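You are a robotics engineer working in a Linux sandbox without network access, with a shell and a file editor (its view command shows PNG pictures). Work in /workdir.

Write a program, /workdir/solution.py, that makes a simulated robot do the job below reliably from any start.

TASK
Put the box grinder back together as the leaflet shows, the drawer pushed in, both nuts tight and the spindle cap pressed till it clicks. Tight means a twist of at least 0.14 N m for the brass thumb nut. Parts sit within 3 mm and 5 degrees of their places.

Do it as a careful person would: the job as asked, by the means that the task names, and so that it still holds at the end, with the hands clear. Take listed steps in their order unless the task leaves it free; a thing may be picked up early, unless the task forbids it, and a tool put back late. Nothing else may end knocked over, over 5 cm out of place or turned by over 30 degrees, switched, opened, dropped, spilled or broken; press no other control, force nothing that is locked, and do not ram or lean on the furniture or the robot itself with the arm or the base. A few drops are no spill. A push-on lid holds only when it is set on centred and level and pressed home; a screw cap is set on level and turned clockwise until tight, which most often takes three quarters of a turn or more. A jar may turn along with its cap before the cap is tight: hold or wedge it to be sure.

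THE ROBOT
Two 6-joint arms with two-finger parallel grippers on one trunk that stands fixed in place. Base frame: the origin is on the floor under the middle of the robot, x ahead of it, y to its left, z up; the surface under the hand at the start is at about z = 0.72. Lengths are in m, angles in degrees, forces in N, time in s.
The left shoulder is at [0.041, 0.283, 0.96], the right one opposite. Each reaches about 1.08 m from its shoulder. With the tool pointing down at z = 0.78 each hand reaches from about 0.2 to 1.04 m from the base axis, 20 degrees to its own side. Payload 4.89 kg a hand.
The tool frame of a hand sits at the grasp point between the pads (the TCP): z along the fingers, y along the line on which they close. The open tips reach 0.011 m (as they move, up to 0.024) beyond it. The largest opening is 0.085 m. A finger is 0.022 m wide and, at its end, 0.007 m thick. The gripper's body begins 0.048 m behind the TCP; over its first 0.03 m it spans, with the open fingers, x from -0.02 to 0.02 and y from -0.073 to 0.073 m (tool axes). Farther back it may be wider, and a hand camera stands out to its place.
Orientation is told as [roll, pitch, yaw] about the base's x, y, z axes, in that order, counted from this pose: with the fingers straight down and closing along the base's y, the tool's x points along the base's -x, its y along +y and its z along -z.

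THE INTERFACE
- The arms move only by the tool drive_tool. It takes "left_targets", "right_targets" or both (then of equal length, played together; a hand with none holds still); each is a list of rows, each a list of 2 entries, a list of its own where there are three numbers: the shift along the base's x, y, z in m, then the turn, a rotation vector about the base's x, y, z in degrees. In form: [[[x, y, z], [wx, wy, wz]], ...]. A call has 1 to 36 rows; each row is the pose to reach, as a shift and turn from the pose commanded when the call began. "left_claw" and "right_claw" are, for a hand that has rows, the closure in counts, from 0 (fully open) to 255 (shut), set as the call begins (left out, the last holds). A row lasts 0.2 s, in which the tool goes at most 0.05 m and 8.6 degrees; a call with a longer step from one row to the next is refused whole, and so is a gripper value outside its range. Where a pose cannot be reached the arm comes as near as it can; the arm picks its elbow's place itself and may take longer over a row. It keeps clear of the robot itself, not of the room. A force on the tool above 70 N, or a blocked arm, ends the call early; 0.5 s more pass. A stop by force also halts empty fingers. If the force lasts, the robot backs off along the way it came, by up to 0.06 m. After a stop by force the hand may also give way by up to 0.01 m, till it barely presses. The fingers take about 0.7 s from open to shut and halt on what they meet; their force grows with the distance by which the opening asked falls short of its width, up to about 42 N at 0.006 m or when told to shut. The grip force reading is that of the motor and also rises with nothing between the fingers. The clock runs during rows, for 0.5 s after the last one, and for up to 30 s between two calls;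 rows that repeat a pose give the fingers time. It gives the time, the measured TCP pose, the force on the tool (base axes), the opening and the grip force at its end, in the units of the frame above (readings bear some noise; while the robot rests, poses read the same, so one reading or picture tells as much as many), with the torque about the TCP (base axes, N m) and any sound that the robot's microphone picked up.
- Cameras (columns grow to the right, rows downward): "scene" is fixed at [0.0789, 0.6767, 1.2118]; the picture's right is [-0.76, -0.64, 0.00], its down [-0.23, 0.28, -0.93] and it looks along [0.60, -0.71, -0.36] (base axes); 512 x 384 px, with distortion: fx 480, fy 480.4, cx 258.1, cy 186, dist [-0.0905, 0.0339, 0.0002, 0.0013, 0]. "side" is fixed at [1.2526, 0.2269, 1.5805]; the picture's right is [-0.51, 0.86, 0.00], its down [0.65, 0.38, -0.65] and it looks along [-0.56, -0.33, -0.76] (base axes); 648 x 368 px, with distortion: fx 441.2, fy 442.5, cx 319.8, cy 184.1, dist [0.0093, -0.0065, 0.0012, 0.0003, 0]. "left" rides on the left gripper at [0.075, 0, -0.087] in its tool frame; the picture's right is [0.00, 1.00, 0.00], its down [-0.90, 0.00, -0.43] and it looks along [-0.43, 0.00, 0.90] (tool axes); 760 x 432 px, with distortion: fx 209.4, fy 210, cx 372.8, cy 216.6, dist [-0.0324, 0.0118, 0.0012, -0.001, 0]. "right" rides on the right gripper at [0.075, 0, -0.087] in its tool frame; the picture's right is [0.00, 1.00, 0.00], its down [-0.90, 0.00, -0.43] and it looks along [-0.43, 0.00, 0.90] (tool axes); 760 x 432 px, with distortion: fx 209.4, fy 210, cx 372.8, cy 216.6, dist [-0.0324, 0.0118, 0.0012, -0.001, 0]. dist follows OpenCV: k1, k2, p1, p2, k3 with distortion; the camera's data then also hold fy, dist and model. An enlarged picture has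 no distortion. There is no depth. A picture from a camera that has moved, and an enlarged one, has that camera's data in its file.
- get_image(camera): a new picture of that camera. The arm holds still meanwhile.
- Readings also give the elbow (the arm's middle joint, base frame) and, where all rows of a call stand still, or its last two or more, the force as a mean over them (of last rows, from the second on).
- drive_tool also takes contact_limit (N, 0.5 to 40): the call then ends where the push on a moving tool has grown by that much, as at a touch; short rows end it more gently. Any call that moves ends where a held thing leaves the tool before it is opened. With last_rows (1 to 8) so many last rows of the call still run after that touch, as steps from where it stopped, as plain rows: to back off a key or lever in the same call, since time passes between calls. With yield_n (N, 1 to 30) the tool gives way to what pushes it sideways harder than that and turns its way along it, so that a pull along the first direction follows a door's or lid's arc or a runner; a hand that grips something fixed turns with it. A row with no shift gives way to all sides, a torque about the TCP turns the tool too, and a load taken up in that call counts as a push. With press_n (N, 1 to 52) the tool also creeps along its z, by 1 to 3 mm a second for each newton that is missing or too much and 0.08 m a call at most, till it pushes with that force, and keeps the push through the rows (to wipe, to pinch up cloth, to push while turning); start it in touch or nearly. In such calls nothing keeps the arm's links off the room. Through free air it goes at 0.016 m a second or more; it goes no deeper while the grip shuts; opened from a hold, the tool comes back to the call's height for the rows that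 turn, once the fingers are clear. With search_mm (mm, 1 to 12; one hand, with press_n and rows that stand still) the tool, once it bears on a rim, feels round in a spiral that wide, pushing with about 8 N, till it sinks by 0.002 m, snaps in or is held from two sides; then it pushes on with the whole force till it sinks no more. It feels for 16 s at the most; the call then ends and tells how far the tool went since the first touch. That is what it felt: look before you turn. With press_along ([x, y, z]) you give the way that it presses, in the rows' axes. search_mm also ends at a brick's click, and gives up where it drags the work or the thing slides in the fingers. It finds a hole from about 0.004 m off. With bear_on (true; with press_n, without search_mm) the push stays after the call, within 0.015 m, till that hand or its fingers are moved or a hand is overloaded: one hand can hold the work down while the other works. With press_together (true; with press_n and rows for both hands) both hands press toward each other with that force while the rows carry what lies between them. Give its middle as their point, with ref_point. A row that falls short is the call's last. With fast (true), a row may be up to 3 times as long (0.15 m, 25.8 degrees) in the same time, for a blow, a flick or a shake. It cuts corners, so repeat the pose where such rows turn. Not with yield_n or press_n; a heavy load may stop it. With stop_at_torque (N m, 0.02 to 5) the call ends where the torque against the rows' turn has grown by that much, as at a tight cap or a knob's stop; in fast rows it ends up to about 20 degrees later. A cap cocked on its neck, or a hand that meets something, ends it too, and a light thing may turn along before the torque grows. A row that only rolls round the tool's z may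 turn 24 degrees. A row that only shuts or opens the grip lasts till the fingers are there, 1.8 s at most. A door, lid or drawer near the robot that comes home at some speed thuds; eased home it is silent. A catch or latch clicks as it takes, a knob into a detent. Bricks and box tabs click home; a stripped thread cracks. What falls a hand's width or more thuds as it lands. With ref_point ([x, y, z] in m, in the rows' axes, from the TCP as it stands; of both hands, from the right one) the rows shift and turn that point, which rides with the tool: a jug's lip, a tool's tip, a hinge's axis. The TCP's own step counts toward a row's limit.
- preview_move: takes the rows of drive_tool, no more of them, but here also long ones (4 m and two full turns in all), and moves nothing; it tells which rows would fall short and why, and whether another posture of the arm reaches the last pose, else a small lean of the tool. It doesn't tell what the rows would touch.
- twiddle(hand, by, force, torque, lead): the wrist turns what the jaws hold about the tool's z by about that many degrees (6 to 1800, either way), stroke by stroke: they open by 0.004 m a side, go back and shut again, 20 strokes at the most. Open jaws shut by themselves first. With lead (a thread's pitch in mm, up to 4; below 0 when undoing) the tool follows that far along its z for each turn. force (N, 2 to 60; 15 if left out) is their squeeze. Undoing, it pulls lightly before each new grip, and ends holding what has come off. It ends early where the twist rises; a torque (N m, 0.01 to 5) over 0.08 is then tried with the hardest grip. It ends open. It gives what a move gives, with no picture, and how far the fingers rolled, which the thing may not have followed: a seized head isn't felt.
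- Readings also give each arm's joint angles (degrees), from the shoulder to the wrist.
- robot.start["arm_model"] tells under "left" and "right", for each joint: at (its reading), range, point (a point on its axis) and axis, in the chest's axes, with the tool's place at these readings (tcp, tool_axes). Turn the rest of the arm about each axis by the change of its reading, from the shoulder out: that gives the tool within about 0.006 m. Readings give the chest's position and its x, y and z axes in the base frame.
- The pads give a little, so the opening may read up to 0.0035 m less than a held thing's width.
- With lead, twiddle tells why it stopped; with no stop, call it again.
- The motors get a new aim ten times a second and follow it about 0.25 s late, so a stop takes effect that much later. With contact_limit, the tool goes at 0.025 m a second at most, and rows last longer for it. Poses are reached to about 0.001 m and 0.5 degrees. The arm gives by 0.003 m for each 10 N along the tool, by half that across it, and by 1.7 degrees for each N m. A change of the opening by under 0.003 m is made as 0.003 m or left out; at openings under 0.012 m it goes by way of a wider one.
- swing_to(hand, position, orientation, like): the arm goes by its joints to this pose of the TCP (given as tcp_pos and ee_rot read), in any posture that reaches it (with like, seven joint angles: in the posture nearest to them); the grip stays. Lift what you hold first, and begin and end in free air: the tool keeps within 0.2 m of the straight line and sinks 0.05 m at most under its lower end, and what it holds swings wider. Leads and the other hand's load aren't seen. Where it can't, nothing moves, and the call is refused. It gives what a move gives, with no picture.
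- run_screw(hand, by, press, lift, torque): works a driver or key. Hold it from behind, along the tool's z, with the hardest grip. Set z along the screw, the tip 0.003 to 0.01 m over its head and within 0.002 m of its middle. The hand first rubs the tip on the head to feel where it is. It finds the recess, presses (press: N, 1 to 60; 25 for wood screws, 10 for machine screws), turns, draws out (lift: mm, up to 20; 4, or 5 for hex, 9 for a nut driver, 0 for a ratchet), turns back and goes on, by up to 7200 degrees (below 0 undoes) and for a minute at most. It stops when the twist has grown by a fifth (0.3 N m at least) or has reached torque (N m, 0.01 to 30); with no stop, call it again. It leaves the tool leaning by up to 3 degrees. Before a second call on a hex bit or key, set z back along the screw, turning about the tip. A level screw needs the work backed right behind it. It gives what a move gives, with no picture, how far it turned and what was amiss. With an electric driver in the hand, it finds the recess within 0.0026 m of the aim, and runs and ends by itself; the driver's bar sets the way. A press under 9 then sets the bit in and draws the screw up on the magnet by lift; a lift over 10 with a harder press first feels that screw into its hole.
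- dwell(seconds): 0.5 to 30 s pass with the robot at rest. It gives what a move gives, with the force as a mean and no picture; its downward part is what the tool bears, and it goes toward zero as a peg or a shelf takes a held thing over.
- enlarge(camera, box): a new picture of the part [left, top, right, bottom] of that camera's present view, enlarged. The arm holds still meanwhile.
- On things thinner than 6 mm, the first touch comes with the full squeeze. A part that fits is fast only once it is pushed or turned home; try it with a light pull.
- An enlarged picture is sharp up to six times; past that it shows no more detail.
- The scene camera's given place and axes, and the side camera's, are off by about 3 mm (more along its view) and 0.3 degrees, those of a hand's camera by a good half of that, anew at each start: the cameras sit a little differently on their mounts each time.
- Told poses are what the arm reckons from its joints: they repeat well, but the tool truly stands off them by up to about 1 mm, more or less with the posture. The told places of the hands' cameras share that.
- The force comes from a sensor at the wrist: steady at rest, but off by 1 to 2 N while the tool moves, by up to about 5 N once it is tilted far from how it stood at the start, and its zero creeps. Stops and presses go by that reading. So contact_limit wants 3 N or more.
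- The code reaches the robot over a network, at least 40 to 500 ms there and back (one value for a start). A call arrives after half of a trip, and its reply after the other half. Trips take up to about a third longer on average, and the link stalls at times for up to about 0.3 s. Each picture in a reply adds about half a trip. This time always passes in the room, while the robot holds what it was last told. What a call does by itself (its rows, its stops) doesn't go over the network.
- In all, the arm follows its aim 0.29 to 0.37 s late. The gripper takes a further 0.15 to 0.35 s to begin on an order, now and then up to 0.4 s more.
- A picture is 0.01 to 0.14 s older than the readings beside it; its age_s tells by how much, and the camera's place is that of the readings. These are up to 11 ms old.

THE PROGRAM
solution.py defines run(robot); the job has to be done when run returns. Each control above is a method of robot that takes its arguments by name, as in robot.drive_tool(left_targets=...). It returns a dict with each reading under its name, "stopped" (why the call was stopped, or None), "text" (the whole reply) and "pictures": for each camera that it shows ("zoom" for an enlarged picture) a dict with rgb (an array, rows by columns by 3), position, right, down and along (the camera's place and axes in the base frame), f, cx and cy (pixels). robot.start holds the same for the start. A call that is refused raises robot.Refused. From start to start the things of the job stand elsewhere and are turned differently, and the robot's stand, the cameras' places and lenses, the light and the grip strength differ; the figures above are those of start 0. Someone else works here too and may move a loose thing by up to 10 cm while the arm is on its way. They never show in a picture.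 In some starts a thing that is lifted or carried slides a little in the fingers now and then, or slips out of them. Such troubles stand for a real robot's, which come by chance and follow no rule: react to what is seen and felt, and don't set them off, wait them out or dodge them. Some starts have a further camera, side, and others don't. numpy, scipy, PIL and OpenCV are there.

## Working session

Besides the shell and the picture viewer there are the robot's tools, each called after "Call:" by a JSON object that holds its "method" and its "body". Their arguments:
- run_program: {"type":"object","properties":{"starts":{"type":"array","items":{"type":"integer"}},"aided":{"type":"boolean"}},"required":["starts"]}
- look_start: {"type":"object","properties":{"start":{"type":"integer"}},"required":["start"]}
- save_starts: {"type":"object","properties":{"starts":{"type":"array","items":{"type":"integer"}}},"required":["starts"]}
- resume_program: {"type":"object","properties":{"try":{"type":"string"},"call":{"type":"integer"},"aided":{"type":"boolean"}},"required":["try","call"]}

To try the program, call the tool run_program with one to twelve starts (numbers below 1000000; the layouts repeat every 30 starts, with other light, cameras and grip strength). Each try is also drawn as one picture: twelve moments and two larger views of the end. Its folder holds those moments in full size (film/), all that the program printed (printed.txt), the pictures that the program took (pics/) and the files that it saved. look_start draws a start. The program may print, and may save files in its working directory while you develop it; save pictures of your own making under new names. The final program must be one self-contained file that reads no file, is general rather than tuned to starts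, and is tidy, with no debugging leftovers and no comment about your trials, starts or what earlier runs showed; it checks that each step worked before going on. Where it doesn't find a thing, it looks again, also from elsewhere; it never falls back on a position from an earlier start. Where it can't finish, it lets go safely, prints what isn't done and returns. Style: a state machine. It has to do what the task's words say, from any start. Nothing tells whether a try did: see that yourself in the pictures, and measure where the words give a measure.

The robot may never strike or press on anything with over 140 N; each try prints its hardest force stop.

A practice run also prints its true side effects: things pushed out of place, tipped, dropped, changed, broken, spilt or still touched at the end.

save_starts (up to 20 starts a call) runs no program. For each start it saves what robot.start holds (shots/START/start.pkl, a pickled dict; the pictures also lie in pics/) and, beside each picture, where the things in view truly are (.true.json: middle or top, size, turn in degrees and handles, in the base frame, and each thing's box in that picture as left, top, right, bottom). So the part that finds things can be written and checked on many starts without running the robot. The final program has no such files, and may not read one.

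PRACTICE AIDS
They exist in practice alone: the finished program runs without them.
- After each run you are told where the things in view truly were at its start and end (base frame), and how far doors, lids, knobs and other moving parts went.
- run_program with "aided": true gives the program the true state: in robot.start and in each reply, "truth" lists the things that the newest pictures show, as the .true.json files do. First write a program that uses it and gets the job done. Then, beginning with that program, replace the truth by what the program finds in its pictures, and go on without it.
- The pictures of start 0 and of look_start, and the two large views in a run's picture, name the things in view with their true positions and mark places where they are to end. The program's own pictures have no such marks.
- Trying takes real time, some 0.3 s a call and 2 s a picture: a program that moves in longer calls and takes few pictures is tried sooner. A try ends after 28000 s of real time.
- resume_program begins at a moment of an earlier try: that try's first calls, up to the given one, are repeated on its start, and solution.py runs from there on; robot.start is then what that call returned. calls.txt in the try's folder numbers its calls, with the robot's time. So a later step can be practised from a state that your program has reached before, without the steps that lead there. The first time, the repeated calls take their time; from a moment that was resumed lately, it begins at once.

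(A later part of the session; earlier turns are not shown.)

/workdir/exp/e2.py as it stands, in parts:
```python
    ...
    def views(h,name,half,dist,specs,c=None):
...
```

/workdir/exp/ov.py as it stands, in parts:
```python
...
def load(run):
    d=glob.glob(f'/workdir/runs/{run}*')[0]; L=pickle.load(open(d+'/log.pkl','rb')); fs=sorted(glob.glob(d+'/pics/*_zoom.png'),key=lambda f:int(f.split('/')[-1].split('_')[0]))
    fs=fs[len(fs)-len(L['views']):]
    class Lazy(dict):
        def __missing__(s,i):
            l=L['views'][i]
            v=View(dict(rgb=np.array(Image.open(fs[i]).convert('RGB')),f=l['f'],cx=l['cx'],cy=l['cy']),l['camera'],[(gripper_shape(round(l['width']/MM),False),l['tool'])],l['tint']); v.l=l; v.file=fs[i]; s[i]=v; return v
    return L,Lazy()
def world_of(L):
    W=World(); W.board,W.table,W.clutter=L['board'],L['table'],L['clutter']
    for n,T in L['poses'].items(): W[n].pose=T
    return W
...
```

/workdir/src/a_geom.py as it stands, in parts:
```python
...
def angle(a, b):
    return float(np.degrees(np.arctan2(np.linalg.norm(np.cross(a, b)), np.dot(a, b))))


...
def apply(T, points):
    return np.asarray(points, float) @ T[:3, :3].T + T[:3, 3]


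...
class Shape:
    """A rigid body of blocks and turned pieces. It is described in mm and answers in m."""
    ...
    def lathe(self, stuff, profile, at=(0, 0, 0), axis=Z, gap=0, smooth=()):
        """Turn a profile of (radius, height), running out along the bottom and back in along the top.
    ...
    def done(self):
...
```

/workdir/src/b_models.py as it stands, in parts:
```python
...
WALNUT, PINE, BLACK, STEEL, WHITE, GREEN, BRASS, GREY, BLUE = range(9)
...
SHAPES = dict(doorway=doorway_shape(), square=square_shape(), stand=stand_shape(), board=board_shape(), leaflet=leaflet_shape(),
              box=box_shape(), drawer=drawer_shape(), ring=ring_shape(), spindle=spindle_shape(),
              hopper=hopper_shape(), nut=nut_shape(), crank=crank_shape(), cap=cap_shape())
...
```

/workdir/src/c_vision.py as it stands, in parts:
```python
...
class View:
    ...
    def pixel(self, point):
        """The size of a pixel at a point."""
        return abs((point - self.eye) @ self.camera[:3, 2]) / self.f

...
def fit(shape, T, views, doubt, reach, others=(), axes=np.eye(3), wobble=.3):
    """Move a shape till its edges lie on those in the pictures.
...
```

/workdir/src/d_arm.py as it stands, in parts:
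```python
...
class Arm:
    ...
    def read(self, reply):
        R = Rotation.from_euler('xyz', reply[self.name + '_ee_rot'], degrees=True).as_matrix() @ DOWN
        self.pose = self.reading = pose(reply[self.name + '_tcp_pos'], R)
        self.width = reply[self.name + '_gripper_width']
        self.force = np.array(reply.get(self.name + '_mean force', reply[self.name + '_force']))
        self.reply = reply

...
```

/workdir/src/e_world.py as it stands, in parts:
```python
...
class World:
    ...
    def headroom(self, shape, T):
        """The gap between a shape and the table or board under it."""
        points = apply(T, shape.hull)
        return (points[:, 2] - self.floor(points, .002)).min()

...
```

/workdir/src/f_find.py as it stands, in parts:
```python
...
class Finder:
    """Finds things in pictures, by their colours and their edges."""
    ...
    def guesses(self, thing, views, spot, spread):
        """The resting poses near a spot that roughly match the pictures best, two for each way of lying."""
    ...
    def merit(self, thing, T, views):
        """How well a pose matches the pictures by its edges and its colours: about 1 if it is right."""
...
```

View /workdir/v/ov.png

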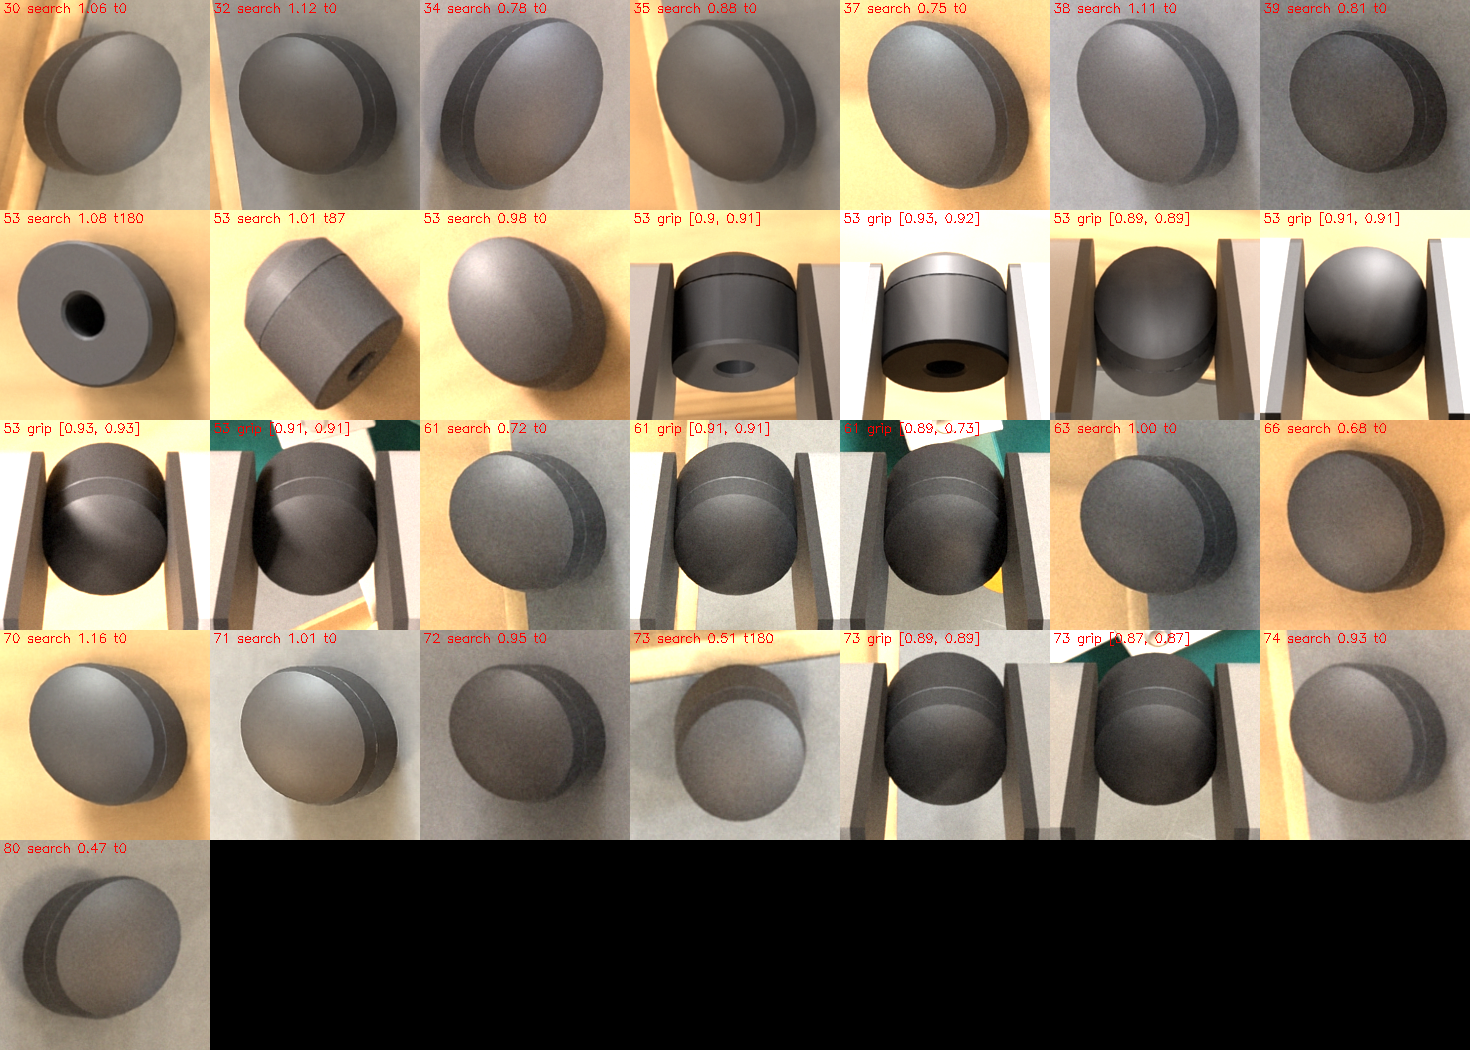

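```bash
cd /workdir && sed -n 95,310p src/a_geom.py
```

```text
# ---------------------------------------------------------------- solid shapes

class Shape:
    """A rigid body of blocks and turned pieces. It is described in mm and answers in m."""

    def __init__(self, spacing=2.0):
        self.spacing = spacing
        self.blocks, self.block_stuff = [], []      # corners lo, hi
        self.bands, self.band_stuff = [], []        # cone surfaces: origin, axis, r0, h0, r1, h1, gap
        self.turned = []                            # origin, axis, profile
        self.lines = []                             # points, tangents, outward directions

    def _steps(self, length):
        n = max(2, int(round(length / self.spacing)))
        return (np.arange(n) + .5) / n

    def line(self, a, b, out=(0, 0, 1)):
        a, b = np.array(a, float), np.array(b, float)
        s = self._steps(np.linalg.norm(b - a))[:, None]
        self.lines.append(np.hstack([(a + s * (b - a)) * MM, 0 * s + unit(b - a), 0 * s + unit(out)]))
        return self

    def circle(self, at, r, axis=Z, out=(0, 1), gap=0):
        e1, e2 = self._across(axis)
        a = 2 * np.pi * self._steps(max(2 * np.pi * r, 10 * self.spacing))[:, None]
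        a = a[np.abs(np.cos(a[:, 0])) <= np.cos(np.radians(gap))]
        radial = np.cos(a) * e1 + np.sin(a) * e2
        self.lines.append(np.hstack([(np.array(at) + r * radial) * MM, np.cross(axis, radial),
                                     unit(out[0] * radial + out[1] * axis)]))
        return self

    def rectangle(self, x0, x1, y0, y1, z, up=1):
        corners = [(x0, y0, z), (x1, y0, z), (x1, y1, z), (x0, y1, z)]
        for i in range(4):
            self.line(corners[i - 1], corners[i], (0, 0, up))
        return self

    def block(self, stuff, x0, x1, y0, y1, z0, z1, edges=True):
        ends = np.sort([[x0, y0, z0], [x1, y1, z1]], axis=0).astype(float)
        self.blocks.append(ends * MM)
        self.block_stuff.append(stuff)
        if edges:
            for k, (i, j) in itertools.product(range(3), itertools.product((0, 1), repeat=2)):
                a, out = ends[0].copy(), np.zeros(3)
                for axis, side in (((k + 1) % 3, i), ((k + 2) % 3, j)):
                    out[axis] = 2 * side - 1
                    a[axis] = ends[side, axis]
                b = a.copy()
                b[k] = ends[1, k]
                self.line(a, b, out)
        return self

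    def lathe(self, stuff, profile, at=(0, 0, 0), axis=Z, gap=0, smooth=()):
        """Turn a profile of (radius, height), running out along the bottom and back in along the top.
        gap cuts two opposite sectors out; smooth lists the corners that show no edge."""
        profile, at = np.array(profile, float), np.array(at, float)
        self.turned.append((at * MM, axis, profile * MM))
        step = np.roll(profile, -1, 0) - profile
        normal = unit(step[:, ::-1] * [1, -1])
        for i, (r, h) in enumerate(profile):
            r1, h1 = profile[(i + 1) % len(profile)]
            if r > 0 or r1 > 0:
                self.bands.append([*(at * MM), *axis, r * MM, h * MM, r1 * MM, h1 * MM, np.cos(np.radians(gap))])
                self.band_stuff.append(stuff)
            if r > 0 and i not in smooth:
                self.circle(at + h * axis, r, axis, normal[i] + normal[i - 1], gap)
            for a in (gap, -gap, 180 + gap, 180 - gap) if gap else ():
                radial = turn(a * axis) @ self._across(axis)[0]
                self.line(at + r * radial + h * axis, at + r1 * radial + h1 * axis,
                          normal[i, 0] * radial + normal[i, 1] * axis)
        return self

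    def rod(self, stuff, r, h0, h1, at=(0, 0, 0), axis=Z):
        return self.lathe(stuff, [(0, h0), (r, h0), (r, h1), (0, h1)], at, axis)

    @staticmethod
    def _across(axis):
        e1 = X if abs(axis[0]) < .9 else Y
        return e1, np.cross(axis, e1)

    def done(self):
        self.blocks = np.array(self.blocks).reshape(-1, 2, 3)
        self.bands = np.array(self.bands).reshape(-1, 11)
        self.lines = np.vstack(self.lines) if self.lines else np.zeros((0, 9))
        self.stuff = np.array(self.block_stuff + self.band_stuff)
        hull = [np.array(list(itertools.product(*b.T))) for b in self.blocks]
        a = np.radians(np.arange(0, 360, 15))[:, None]
        for at, axis, profile in self.turned:
            e1, e2 = self._across(axis)
            hull += [at + h * axis + r * (np.cos(a) * e1 + np.sin(a) * e2) for r, h in profile if r > 0]
        self.hull = np.vstack(hull)
        self.middle = (self.hull.min(0) + self.hull.max(0)) / 2
        self.radius = np.linalg.norm(self.hull - self.middle, axis=1).max()
        return self

    def skin(self):
        """Points all over the surface, a few mm apart."""
        step = max(2 * MM, self.radius / 16)
        lo, hi = self.hull.min(0), self.hull.max(0)
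        grid = np.stack(np.meshgrid(*[np.linspace(a, b, int((b - a) / step) + 2) for a, b in zip(lo, hi)]), -1).reshape(-1, 3)
        grid = grid[np.abs(self.distance(grid)) < step / 2]
        d = self.distance(grid)
        slope = unit(np.stack([self.distance(grid + 1e-5 * e) - d for e in (X, Y, Z)], axis=1))
        return np.vstack([grid - d[:, None] * slope, self.lines[::2, :3], self.hull[::3]])

    def cast(self, start, way):
        """For rays (start, unit way): the distance to each surface of the shape, inf where it is missed."""
        start, way = start[:, None], way[:, None]
        found = []
        with np.errstate(all='ignore'):
            if len(self.blocks):
                a, b = (self.blocks[:, 0] - start) / way, (self.blocks[:, 1] - start) / way
                near, far = np.minimum(a, b).max(2), np.maximum(a, b).min(2)
                found.append(np.where((far > near) & (far > 0), np.maximum(near, 0), np.inf))
            if len(self.bands):
                axis, (r0, h0, r1, h1, gap) = self.bands[:, 3:6], self.bands[:, 6:].T
                o = start - self.bands[:, :3]
                oh, wh = (o * axis).sum(2), (way * axis).sum(2)
                oo, ow, ww = (o * o).sum(2) - oh * oh, (o * way).sum(2) - oh * wh, 1 - wh * wh
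                flat = np.abs(h1 - h0) < 1e-7
                slope = (r1 - r0) / np.where(flat, 1, h1 - h0)
                ro, rw = r0 + slope * (oh - h0), slope * wh
                a, b = ww - rw * rw, ow - ro * rw
                root = np.sqrt(b * b - a * (oo - ro * ro))
                best = np.full(oh.shape, np.inf)
                for sign in (-1, 1):
                    t = np.where(flat, (h0 - oh) / wh, (sign * root - b) / a)
                    r = np.sqrt(np.abs(oo + 2 * ow * t + ww * t * t))
                    s = np.where(flat, (r - r0) / (r1 - r0), (oh + wh * t - h0) / (h1 - h0))
                    hit = (t > 0) & (s >= 0) & (s <= 1) & ((gap == 1) | (np.abs(o[..., 0] + way[..., 0] * t) <= gap * r))
                    best = np.where(hit, np.minimum(best, t), best)
                found.append(best)
        return np.hstack(found)

    def hides(self, points, eye):
        """Which of these points lie behind the shape as seen from the eye."""
        way = eye - points
        length = np.linalg.norm(way, axis=1)
        way /= length[:, None]
        near = np.linalg.norm(np.cross(self.middle - points, way), axis=1) < self.radius
        hidden = np.zeros(len(points), bool)
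        if near.any():
            hidden[near] = self.cast(points[near], way[near]).min(1) < length[near]
        return hidden

    def face(self, eye, n=16):
        """Points spread evenly over what an eye sees of the shape, and what each is made of."""
        ahead = unit(self.middle - eye)
        e1 = unit(np.cross(ahead, [.53, .31, .79]))
        a, b = (np.mgrid[:n, :n].reshape(2, -1, 1) * 2 + 1 - n) / n * self.radius
        way = unit(self.middle + a * e1 + b * np.cross(ahead, e1) - eye)
        depth = self.cast(eye + 0 * way, way)
        hit = np.isfinite(depth.min(1))
        return eye + way[hit] * depth[hit].min(1, keepdims=True), self.stuff[depth[hit].argmin(1)]

    def bulk(self):
        """How many points face() gives, on average."""
        return np.mean([len(self.face(self.middle + unit(way) * .3, 32)[0]) for way in (Z, X + Z, Y + Z)]) / 4

    def outline(self, eye):
        """The lines along which the round surfaces turn away from the eye."""
        found = []
        for band in self.bands:
            at, axis, (r0, h0, r1, h1, gap) = band[:3], band[3:6], band[6:]
            length = np.hypot(r1 - r0, h1 - h0)
            if h1 - h0 < 1e-7 or length < .6 * self.spacing * MM:
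                continue
            nr, nh = (h1 - h0) / length, (r0 - r1) / length
            height = (eye - at) @ axis
            e1 = eye - at - height * axis
            off = np.linalg.norm(e1)
            reach = nr * r0 + nh * (h0 - height)
            if abs(reach) >= nr * off:
                continue
            e1, c = e1 / off, reach / (nr * off)
            e2 = np.array([axis[1] * e1[2] - axis[2] * e1[1], axis[2] * e1[0] - axis[0] * e1[2],
                           axis[0] * e1[1] - axis[1] * e1[0]])
            s = self._steps(length / MM)[:, None]
            for sign in (-1, 1):
                radial = c * e1 + sign * np.sqrt(1 - c * c) * e2
                if gap == 1 or abs(radial[0]) <= gap:
                    step = (r1 - r0) * radial + (h1 - h0) * axis
                    found.append(np.hstack([at + r0 * radial + h0 * axis + s * step, 0 * s + step / length,
                                            0 * s + nr * radial + nh * axis]))
        return found

    def edges(self, eye, most=None):
        """Points and tangents of the edges that an eye (in the shape's frame) sees."""
        lines = np.vstack([self.lines] + self.outline(eye))
        if most and len(lines) > most:
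            lines = lines[np.linspace(0, len(lines) - 1, most).astype(int)]
        way = unit(eye - lines[:, :3])
        seen = ~self.hides(lines[:, :3] + .15 * MM * lines[:, 6:] + .5 * MM * way, eye)
        seen &= np.abs((way * lines[:, 3:6]).sum(1)) < .97
        return lines[seen, :3], lines[seen, 3:6]

    def distance(self, points):
        """Signed distance of points to the shape."""
        best = np.full(len(points), np.inf)
        for lo, hi in self.blocks:
            d = np.maximum(lo - points, points - hi)
            best = np.minimum(best, np.linalg.norm(np.maximum(d, 0), axis=1) + np.minimum(d.max(1), 0))
        for at, axis, profile in self.turned:
            h = (points - at) @ axis
            q = np.stack([np.linalg.norm(points - at - h[:, None] * axis, axis=1), h], 1)[:, None] - profile
            step = np.roll(profile, -1, 0) - profile
            s = np.clip((q * step).sum(2) / (step * step).sum(1), 0, 1)
            gap = np.linalg.norm(q - s[..., None] * step, axis=2)
            gap[:, (profile[:, 0] == 0) & (step[:, 0] == 0)] = np.inf
            with np.errstate(all='ignore'):
                along = q[..., 1] / step[:, 1]
                crossings = ((q[..., 1] >= 0) != (q[..., 1] >= step[:, 1])) & (along * step[:, 0] > q[..., 0])
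            best = np.minimum(best, gap.min(1) * np.where(crossings.sum(1) % 2, -1, 1))
        return best
```

```bash
cd /workdir && cat > v/q.py <<'EOF'
import sys; sys.argv=['x']
exec(open('exp/ov.py').read().split("if __name__")[0])
old=SHAPES['cap']
new=Shape(1.2).lathe(BLACK,[(2.6, 0), (9, 0), (9, 9.4), (8.4, 12.5), (4.5, 15.4), (0, 16.2), (0, 9), (2.4, 9)], smooth=(2,4,7)).done()
for d in sorted(glob.glob('runs/02[18]_*')):
    L,V=load(d[5:]); n=0; W=world_of(L); F=Finder(W); cap=W['cap']
    for t,kind,T,ids,others in L['fits']:
        if kind=='cap' and t.startswith('search') and float(t.split()[1])>0 and n<(3 if d[-2:] in('49','53','80') else 6 if d[-2:]=='73' else 1):
            n+=1; views=[V[i] for i in ids]; spot=apply(T,old.middle); out=[]
            for sh in(old,new):
                cap.shape=sh; R={}
                for T0 in F.guesses(cap,views,spot,.009):
                    P=fit(sh,T0,views,(4,4,3,6,6,8),3,[],wobble=.5); k=int(round(angle(P[:3,2],Z)/90))
                    R[k]=max(R.get(k,(-9,0)),(round(F.merit(cap,P,views),2),round(W.headroom(sh,P)*1e3,1)))
                out.append(' '.join(f'{"USD"[k]}{m:.2f}({h})' for k,(m,h) in sorted(R.items())))
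            print(d[-2:],t,f'px{views[0].pixel(spot)*1e3:.2f}',' | '.join(out),flush=True)
EOF
python3 v/q.py
```

```text
30 search 1.06 px0.14 U1.07(-0.7) D0.38(-2.9) | U1.07(-0.7)
32 search 1.12 px0.15 U1.12(-0.6) S0.08(0.7) D0.28(-3.8) | U1.11(-0.6) S0.22(0.0) D0.48(-2.0)
34 search 0.78 px0.12 U0.79(0.0) D0.55(-5.1) | U0.79(-0.0) S0.21(-0.5) D0.69(-4.8)
35 search 0.88 px0.13 U0.88(-0.8) D0.30(-2.8) | U0.91(-0.7) S0.17(-3.1) D0.75(-5.1)
37 search 0.75 px0.12 U0.75(-0.1) D0.23(-3.1) | U0.74(-0.1) S0.20(-2.7) D0.59(-5.1)
38 search 1.11 px0.12 U1.11(-0.1) D0.22(-3.4) | U1.12(-0.1) D0.37(-1.4)
39 search 0.81 px0.15 U0.82(0.2) S0.32(-2.1) D0.40(-2.9) | U0.81(0.2) S0.36(-2.3) D0.64(-4.6)
53 search 1.08 px0.14 U0.84(3.1) S0.27(0.5) D1.08(-0.9) | U0.80(2.8) S0.31(0.6) D1.23(-1.0)
53 search 1.01 px0.14 U0.27(1.4) S1.01(-0.8) D0.31(-2.3) | U0.36(1.2) S1.07(-1.0) D0.37(-2.4)
53 search 0.98 px0.14 U0.98(-0.3) S0.29(-2.5) D0.88(-4.9) | U0.96(-0.4) S0.32(-2.2) D0.85(-4.4)
61 search 0.72 px0.15 U0.72(0.1) D0.38(-2.2) | U0.72(0.1) S0.26(-2.3) D0.31(-1.1)
63 search 1.00 px0.15 U1.00(-0.3) D0.39(-2.9) | U1.00(-0.3) S0.31(-2.4) D0.45(-1.9)
66 search 0.68 px0.14 U0.68(-0.5) S0.30(-2.4) D0.65(-4.9) | U0.66(-0.5) S0.35(-2.6) D0.66(-4.7)
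70 search 1.16 px0.14 U1.16(-0.5) D0.34(-3.4) | U1.15(-0.5) S0.22(-0.7) D0.85(-5.0)
71 search 1.01 px0.15 U1.01(-1.2) D0.10(-0.9) | U1.00(-1.2)
72 search 0.95 px0.15 U0.94(-0.9) D0.20(-0.7) | U0.94(-0.9) D0.36(-1.9)
73 search 0.51 px0.16 U0.47(0.8) S0.20(-1.2) D0.52(-3.3) | U0.44(0.8) S0.26(-1.3) D0.52(-3.1)
73 search 0.85 px0.61 U0.86(0.8) S0.51(-1.2) D0.80(-3.3) | U0.95(0.9) S0.58(-1.5) D0.77(-3.1)
73 search 0.24 px0.31 S0.23(0.9) | S0.33(-0.8)
73 search 0.19 px0.28 S0.13(-0.0) | S0.30(0.0)
73 search 0.62 px0.16 U0.58(0.4) S0.24(-1.4) D0.63(-3.7) | U0.56(0.4) S0.28(-1.4) D0.62(-3.5)
73 search 0.37 px0.17 U0.34(0.6) S0.15(-1.3) D0.38(-3.4) | U0.32(0.6) S0.18(-1.0) D0.37(-3.3)
74 search 0.93 px0.15 U0.93(0.3) S0.23(-1.8) D0.70(-4.4) | U0.95(0.2) S0.27(-2.4) D0.71(-4.2)
80 search 0.47 px0.14 U0.45(-0.4) D0.24(-3.7) | U0.45(-0.4) D0.22(-1.9)
80 search 0.81 px0.61 U0.79(-0.7) D0.44(0.6) | U0.88(-0.7) S0.56(-2.7) D0.69(-4.6)
80 search 0.54 px0.15 U0.53(-0.6) D0.17(-1.2) | U0.54(-0.6) D0.28(-2.8)
```

```bash
cd /workdir && for k in cap nut crank spindle ring hopper drawer box; do echo "$k refit: $(grep -h "refit.* $k " runs/028_*/log.txt | sed -E 's/.*(True|False) ([0-9.]+).*/\2/' | sort -n | head -14 | tr '\n' ' ')";  echo "$k search: $(grep -h "search.* $k " runs/028_*/log.txt | sed -E "s/.*$k (-?[0-9.]+) .*/\1/" | sort -n | awk '$1>0.2' | head -16 | tr '\n' ' ')"; echo "$k grip: $(grep -h "grip.* $k " runs/028_*/log.txt | sed -E 's/.*\[([0-9.]+), ([0-9.]+)(, [0-9.]+)?\] d.*/\1 \2/' | awk '{print ($1>$2?$1:$2)}' | sort -n | head -8 | tr '\n' ' ')"; done; grep -h "refit spindle" runs/028_*/log.txt | cut -c1-100
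```

```text
cap refit: 0.66 0.7 0.72 0.74 0.83 0.85 0.88 0.9 0.93 0.93 0.93 0.94 0.94 0.94 
cap search: 0.24 0.37 0.47 0.47 0.51 0.51 0.51 0.54 0.62 0.66 0.67 0.68 0.70 0.72 0.81 0.85 
cap grip: 0.8 0.82 0.82 0.85 0.87 0.87 0.88 0.89 
nut refit: 0.0 0.7 0.75 0.75 0.75 0.77 0.78 0.8 0.8 0.82 0.83 0.84 0.86 0.87 
nut search: 0.80 0.81 0.82 0.92 0.92 0.93 0.94 0.94 0.96 0.96 0.97 0.97 0.99 1.03 1.05 1.05 
nut grip: 0.81 0.84 0.85 0.86 0.89 0.9 0.9 0.9 
crank refit: 0.0 0.0 0.0 0.0 0.0 0.0 0.0 0.0 0.0 0.0 0.0 0.0 0.0 0.0 
crank search: 0.25 0.80 0.83 0.93 0.93 0.96 0.96 0.98 0.99 1.03 1.04 1.05 1.06 1.07 1.07 1.10 
crank grip: 0.82 0.84 0.87 0.88 0.89 0.89 0.9 0.9 
spindle refit: 0.64 0.64 0.67 0.69 0.7 0.74 0.75 0.75 0.75 0.77 0.77 0.79 0.79 0.79 
spindle search: 0.98 1.01 1.03 1.03 1.04 1.05 1.09 1.10 1.10 1.11 1.11 1.11 1.18 1.21 1.21 1.31 
spindle grip: 0.73 0.75 0.77 0.79 0.8 0.81 0.82 0.83 
ring refit: 0.95 0.95 0.96 0.96 0.96 0.97 0.97 0.97 0.97 0.97 0.97 0.97 0.97 0.97 
ring search: 0.77 0.84 0.87 1.00 1.04 1.06 1.06 1.09 1.11 1.13 1.14 
ring grip: 0.85 0.86 0.87 0.87 0.88 0.88 0.88 0.88 
hopper refit: 0.0 0.21 0.57 0.92 0.93 0.93 0.93 0.94 0.94 0.94 0.95 0.95 0.95 0.95 
hopper search: 0.90 0.91 0.94 1.03 1.04 1.04 1.05 1.06 1.06 1.06 1.07 1.08 1.12 1.14 1.15 1.15 
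hopper grip: 0.9 0.91 0.91 0.92 0.94 0.94 0.94 0.94 
drawer refit: 0.72 0.76 0.79 0.8 0.82 0.82 0.84 0.84 0.84 0.84 0.84 0.85 0.85 0.85 
drawer search: 0.66 0.80 0.90 0.93 0.94 0.96 0.97 0.99 1.00 1.00 1.02 
drawer grip: 0.67 0.71 0.73 0.74 0.75 0.75 0.77 0.78 
box refit: 0.0 0.0 0.0 0.0 0.0 0.0 0.0 0.0 0.0 0.29 0.3 0.3 0.3 0.38 
box search: 0.26 0.28 0.32 0.34 0.36 0.43 0.43 0.43 0.43 0.43 0.44 0.44 0.44 0.44 0.44 0.44 
box grip: 0.86 0.86 0.87 0.89 0.91 0.92 0.93 0.93 
[221s c101 v43]   refit spindle True 0.85 d[ 0.25 -0.28 -0.3 ] r[ 0.01 -0.52 -0.04]
[245s c117 v49]   refit spindle True 0.79 (-0.1 0.1 58.9 y-164.8 t0.5)
[632s c292 v92]   refit spindle True 0.79 (0.2 0.7 58.8 y-135.1 t0.5)
[218s c108 v45]   refit spindle True 0.88 d[0.45 0.14 0.09] r[ 0.07 -0.    0.06]
[244s c124 v51]   refit spindle True 0.86 (0.5 -0.2 57.7 y-29.9 t0.3)
[589s c266 v86]   refit spindle True 0.86 (-0.6 0.2 58.9 y-8.7 t0.2)
[231s c107 v47]   refit spindle True 0.75 d[ 0.31  0.45 -0.6 ] r[-0.   -0.38 -1.42]
[283s c128 v52]   refit spindle True 0.75 d[0.42 0.91 0.28] r[0.01 0.08 0.06]
[320s c143 v55]   refit spindle True 0.82 d[0.25 0.86 0.37] r[-0.1  -0.08 -0.1 ]
[345s c159 v61]   refit spindle True 0.88 (-0.1 0.1 57.9 y-29.4 t0.4)
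[719s c335 v107]   refit spindle True 0.7 (-0.3 -0.1 57.8 y-24.8 t0.4)
[208s c116 v49]   refit spindle True 0.84 d[0.68 0.24 0.4 ] r[ 0.02 -0.01 -0.04]
[249s c145 v55]   refit spindle True 0.77 (0.7 -0.4 58.3 y-45.2 t0.7)
[692s c362 v114]   refit spindle True 0.81 (0.1 0.1 58.5 y9.0 t0.3)
[219s c112 v45]   refit spindle True 0.85 d[ 0.57 -0.23  0.07] r[-0.01 -0.09  0.1 ]
[240s c128 v51]   refit spindle True 0.82 (0.1 0.1 57.7 y104.9 t0.2)
[556s c271 v86]   refit spindle True 0.88 (0.1 -0.0 58.9 y131.6 t0.1)
[334s c189 v68]   refit spindle True 0.79 d[ 0.45  0.39 -0.22] r[ 0.11  0.2  -0.47]
[375s c207 v73]   refit spindle True 0.81 d[0.38 0.06 0.22] r[-0.04  0.01 -0.23]
[399s c223 v79]   refit spindle True 0.84 (0.1 -0.2 57.9 y90.6 t0.5)
[826s c453 v146]   refit spindle True 0.85 (-0.4 -0.5 58.5 y101.8 t0.2)
[862s c474 v154]   refit spindle True 0.8 (-0.3 -0.1 58.5 y-168.4 t0.2)
[923s c507 v167]   refit spindle True 0.77 (-0.5 -0.2 58.7 y-79.1 t0.2)
[199s c113 v45]   refit spindle True 0.86 d[0.42 0.08 0.33] r[-0.31  0.1  -0.45]
[219s c129 v51]   refit spindle True 0.86 (-0.1 0.4 58.3 y74.6 t0.3)
[533s c274 v86]   refit spindle True 0.83 (0.0 0.0 58.4 y148.4 t0.4)
[573s c297 v95]   refit spindle True 0.74 (-0.1 -0.3 57.8 y148.6 t0.2)
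[222s c115 v45]   refit spindle True 0.91 d[ 0.5   0.21 -0.11] r[ 0.13 -0.18  0.18]
[247s c131 v51]   refit spindle True 0.85 (-0.0 -0.4 57.8 y-59.9 t0.5)
[579s c276 v86]   refit spindle True 0.67 (0.4 -0.6 58.1 y-54.1 t0.4)
[189s c109 v45]   refit spindle True 0.86 d[0.54 0.22 0.04] r[ 0.09 -0.25  0.04]
[212s c125 v51]   refit spindle True 0.86 (0.3 0.2 57.8 y-15.2 t0.2)
[209s c113 v43]   refit spindle True 0.75 d[ 0.53 -0.32 -0.46] r[ 0.    0.07 -0.07]
[249s c129 v47]   refit spindle True 0.81 d[ 0.23 -0.15  0.46] r[-0.1  -0.19 -0.26]
[284s c153 v53]   refit spindle True 0.9 (0.2 0.5 57.5 y-135.2 t0.4)
[635s c317 v96]   refit spindle True 0.64 (-0.1 -0.3 58.0 y-126.9 t0.2)
[677s c337 v104]   refit spindle True 0.69 (0.2 -0.2 58.6 y-126.8 t0.4)
[740s c370 v117]   refit spindle True 0.64 (0.5 0.1 58.3 y-126.9 t0.5)
```

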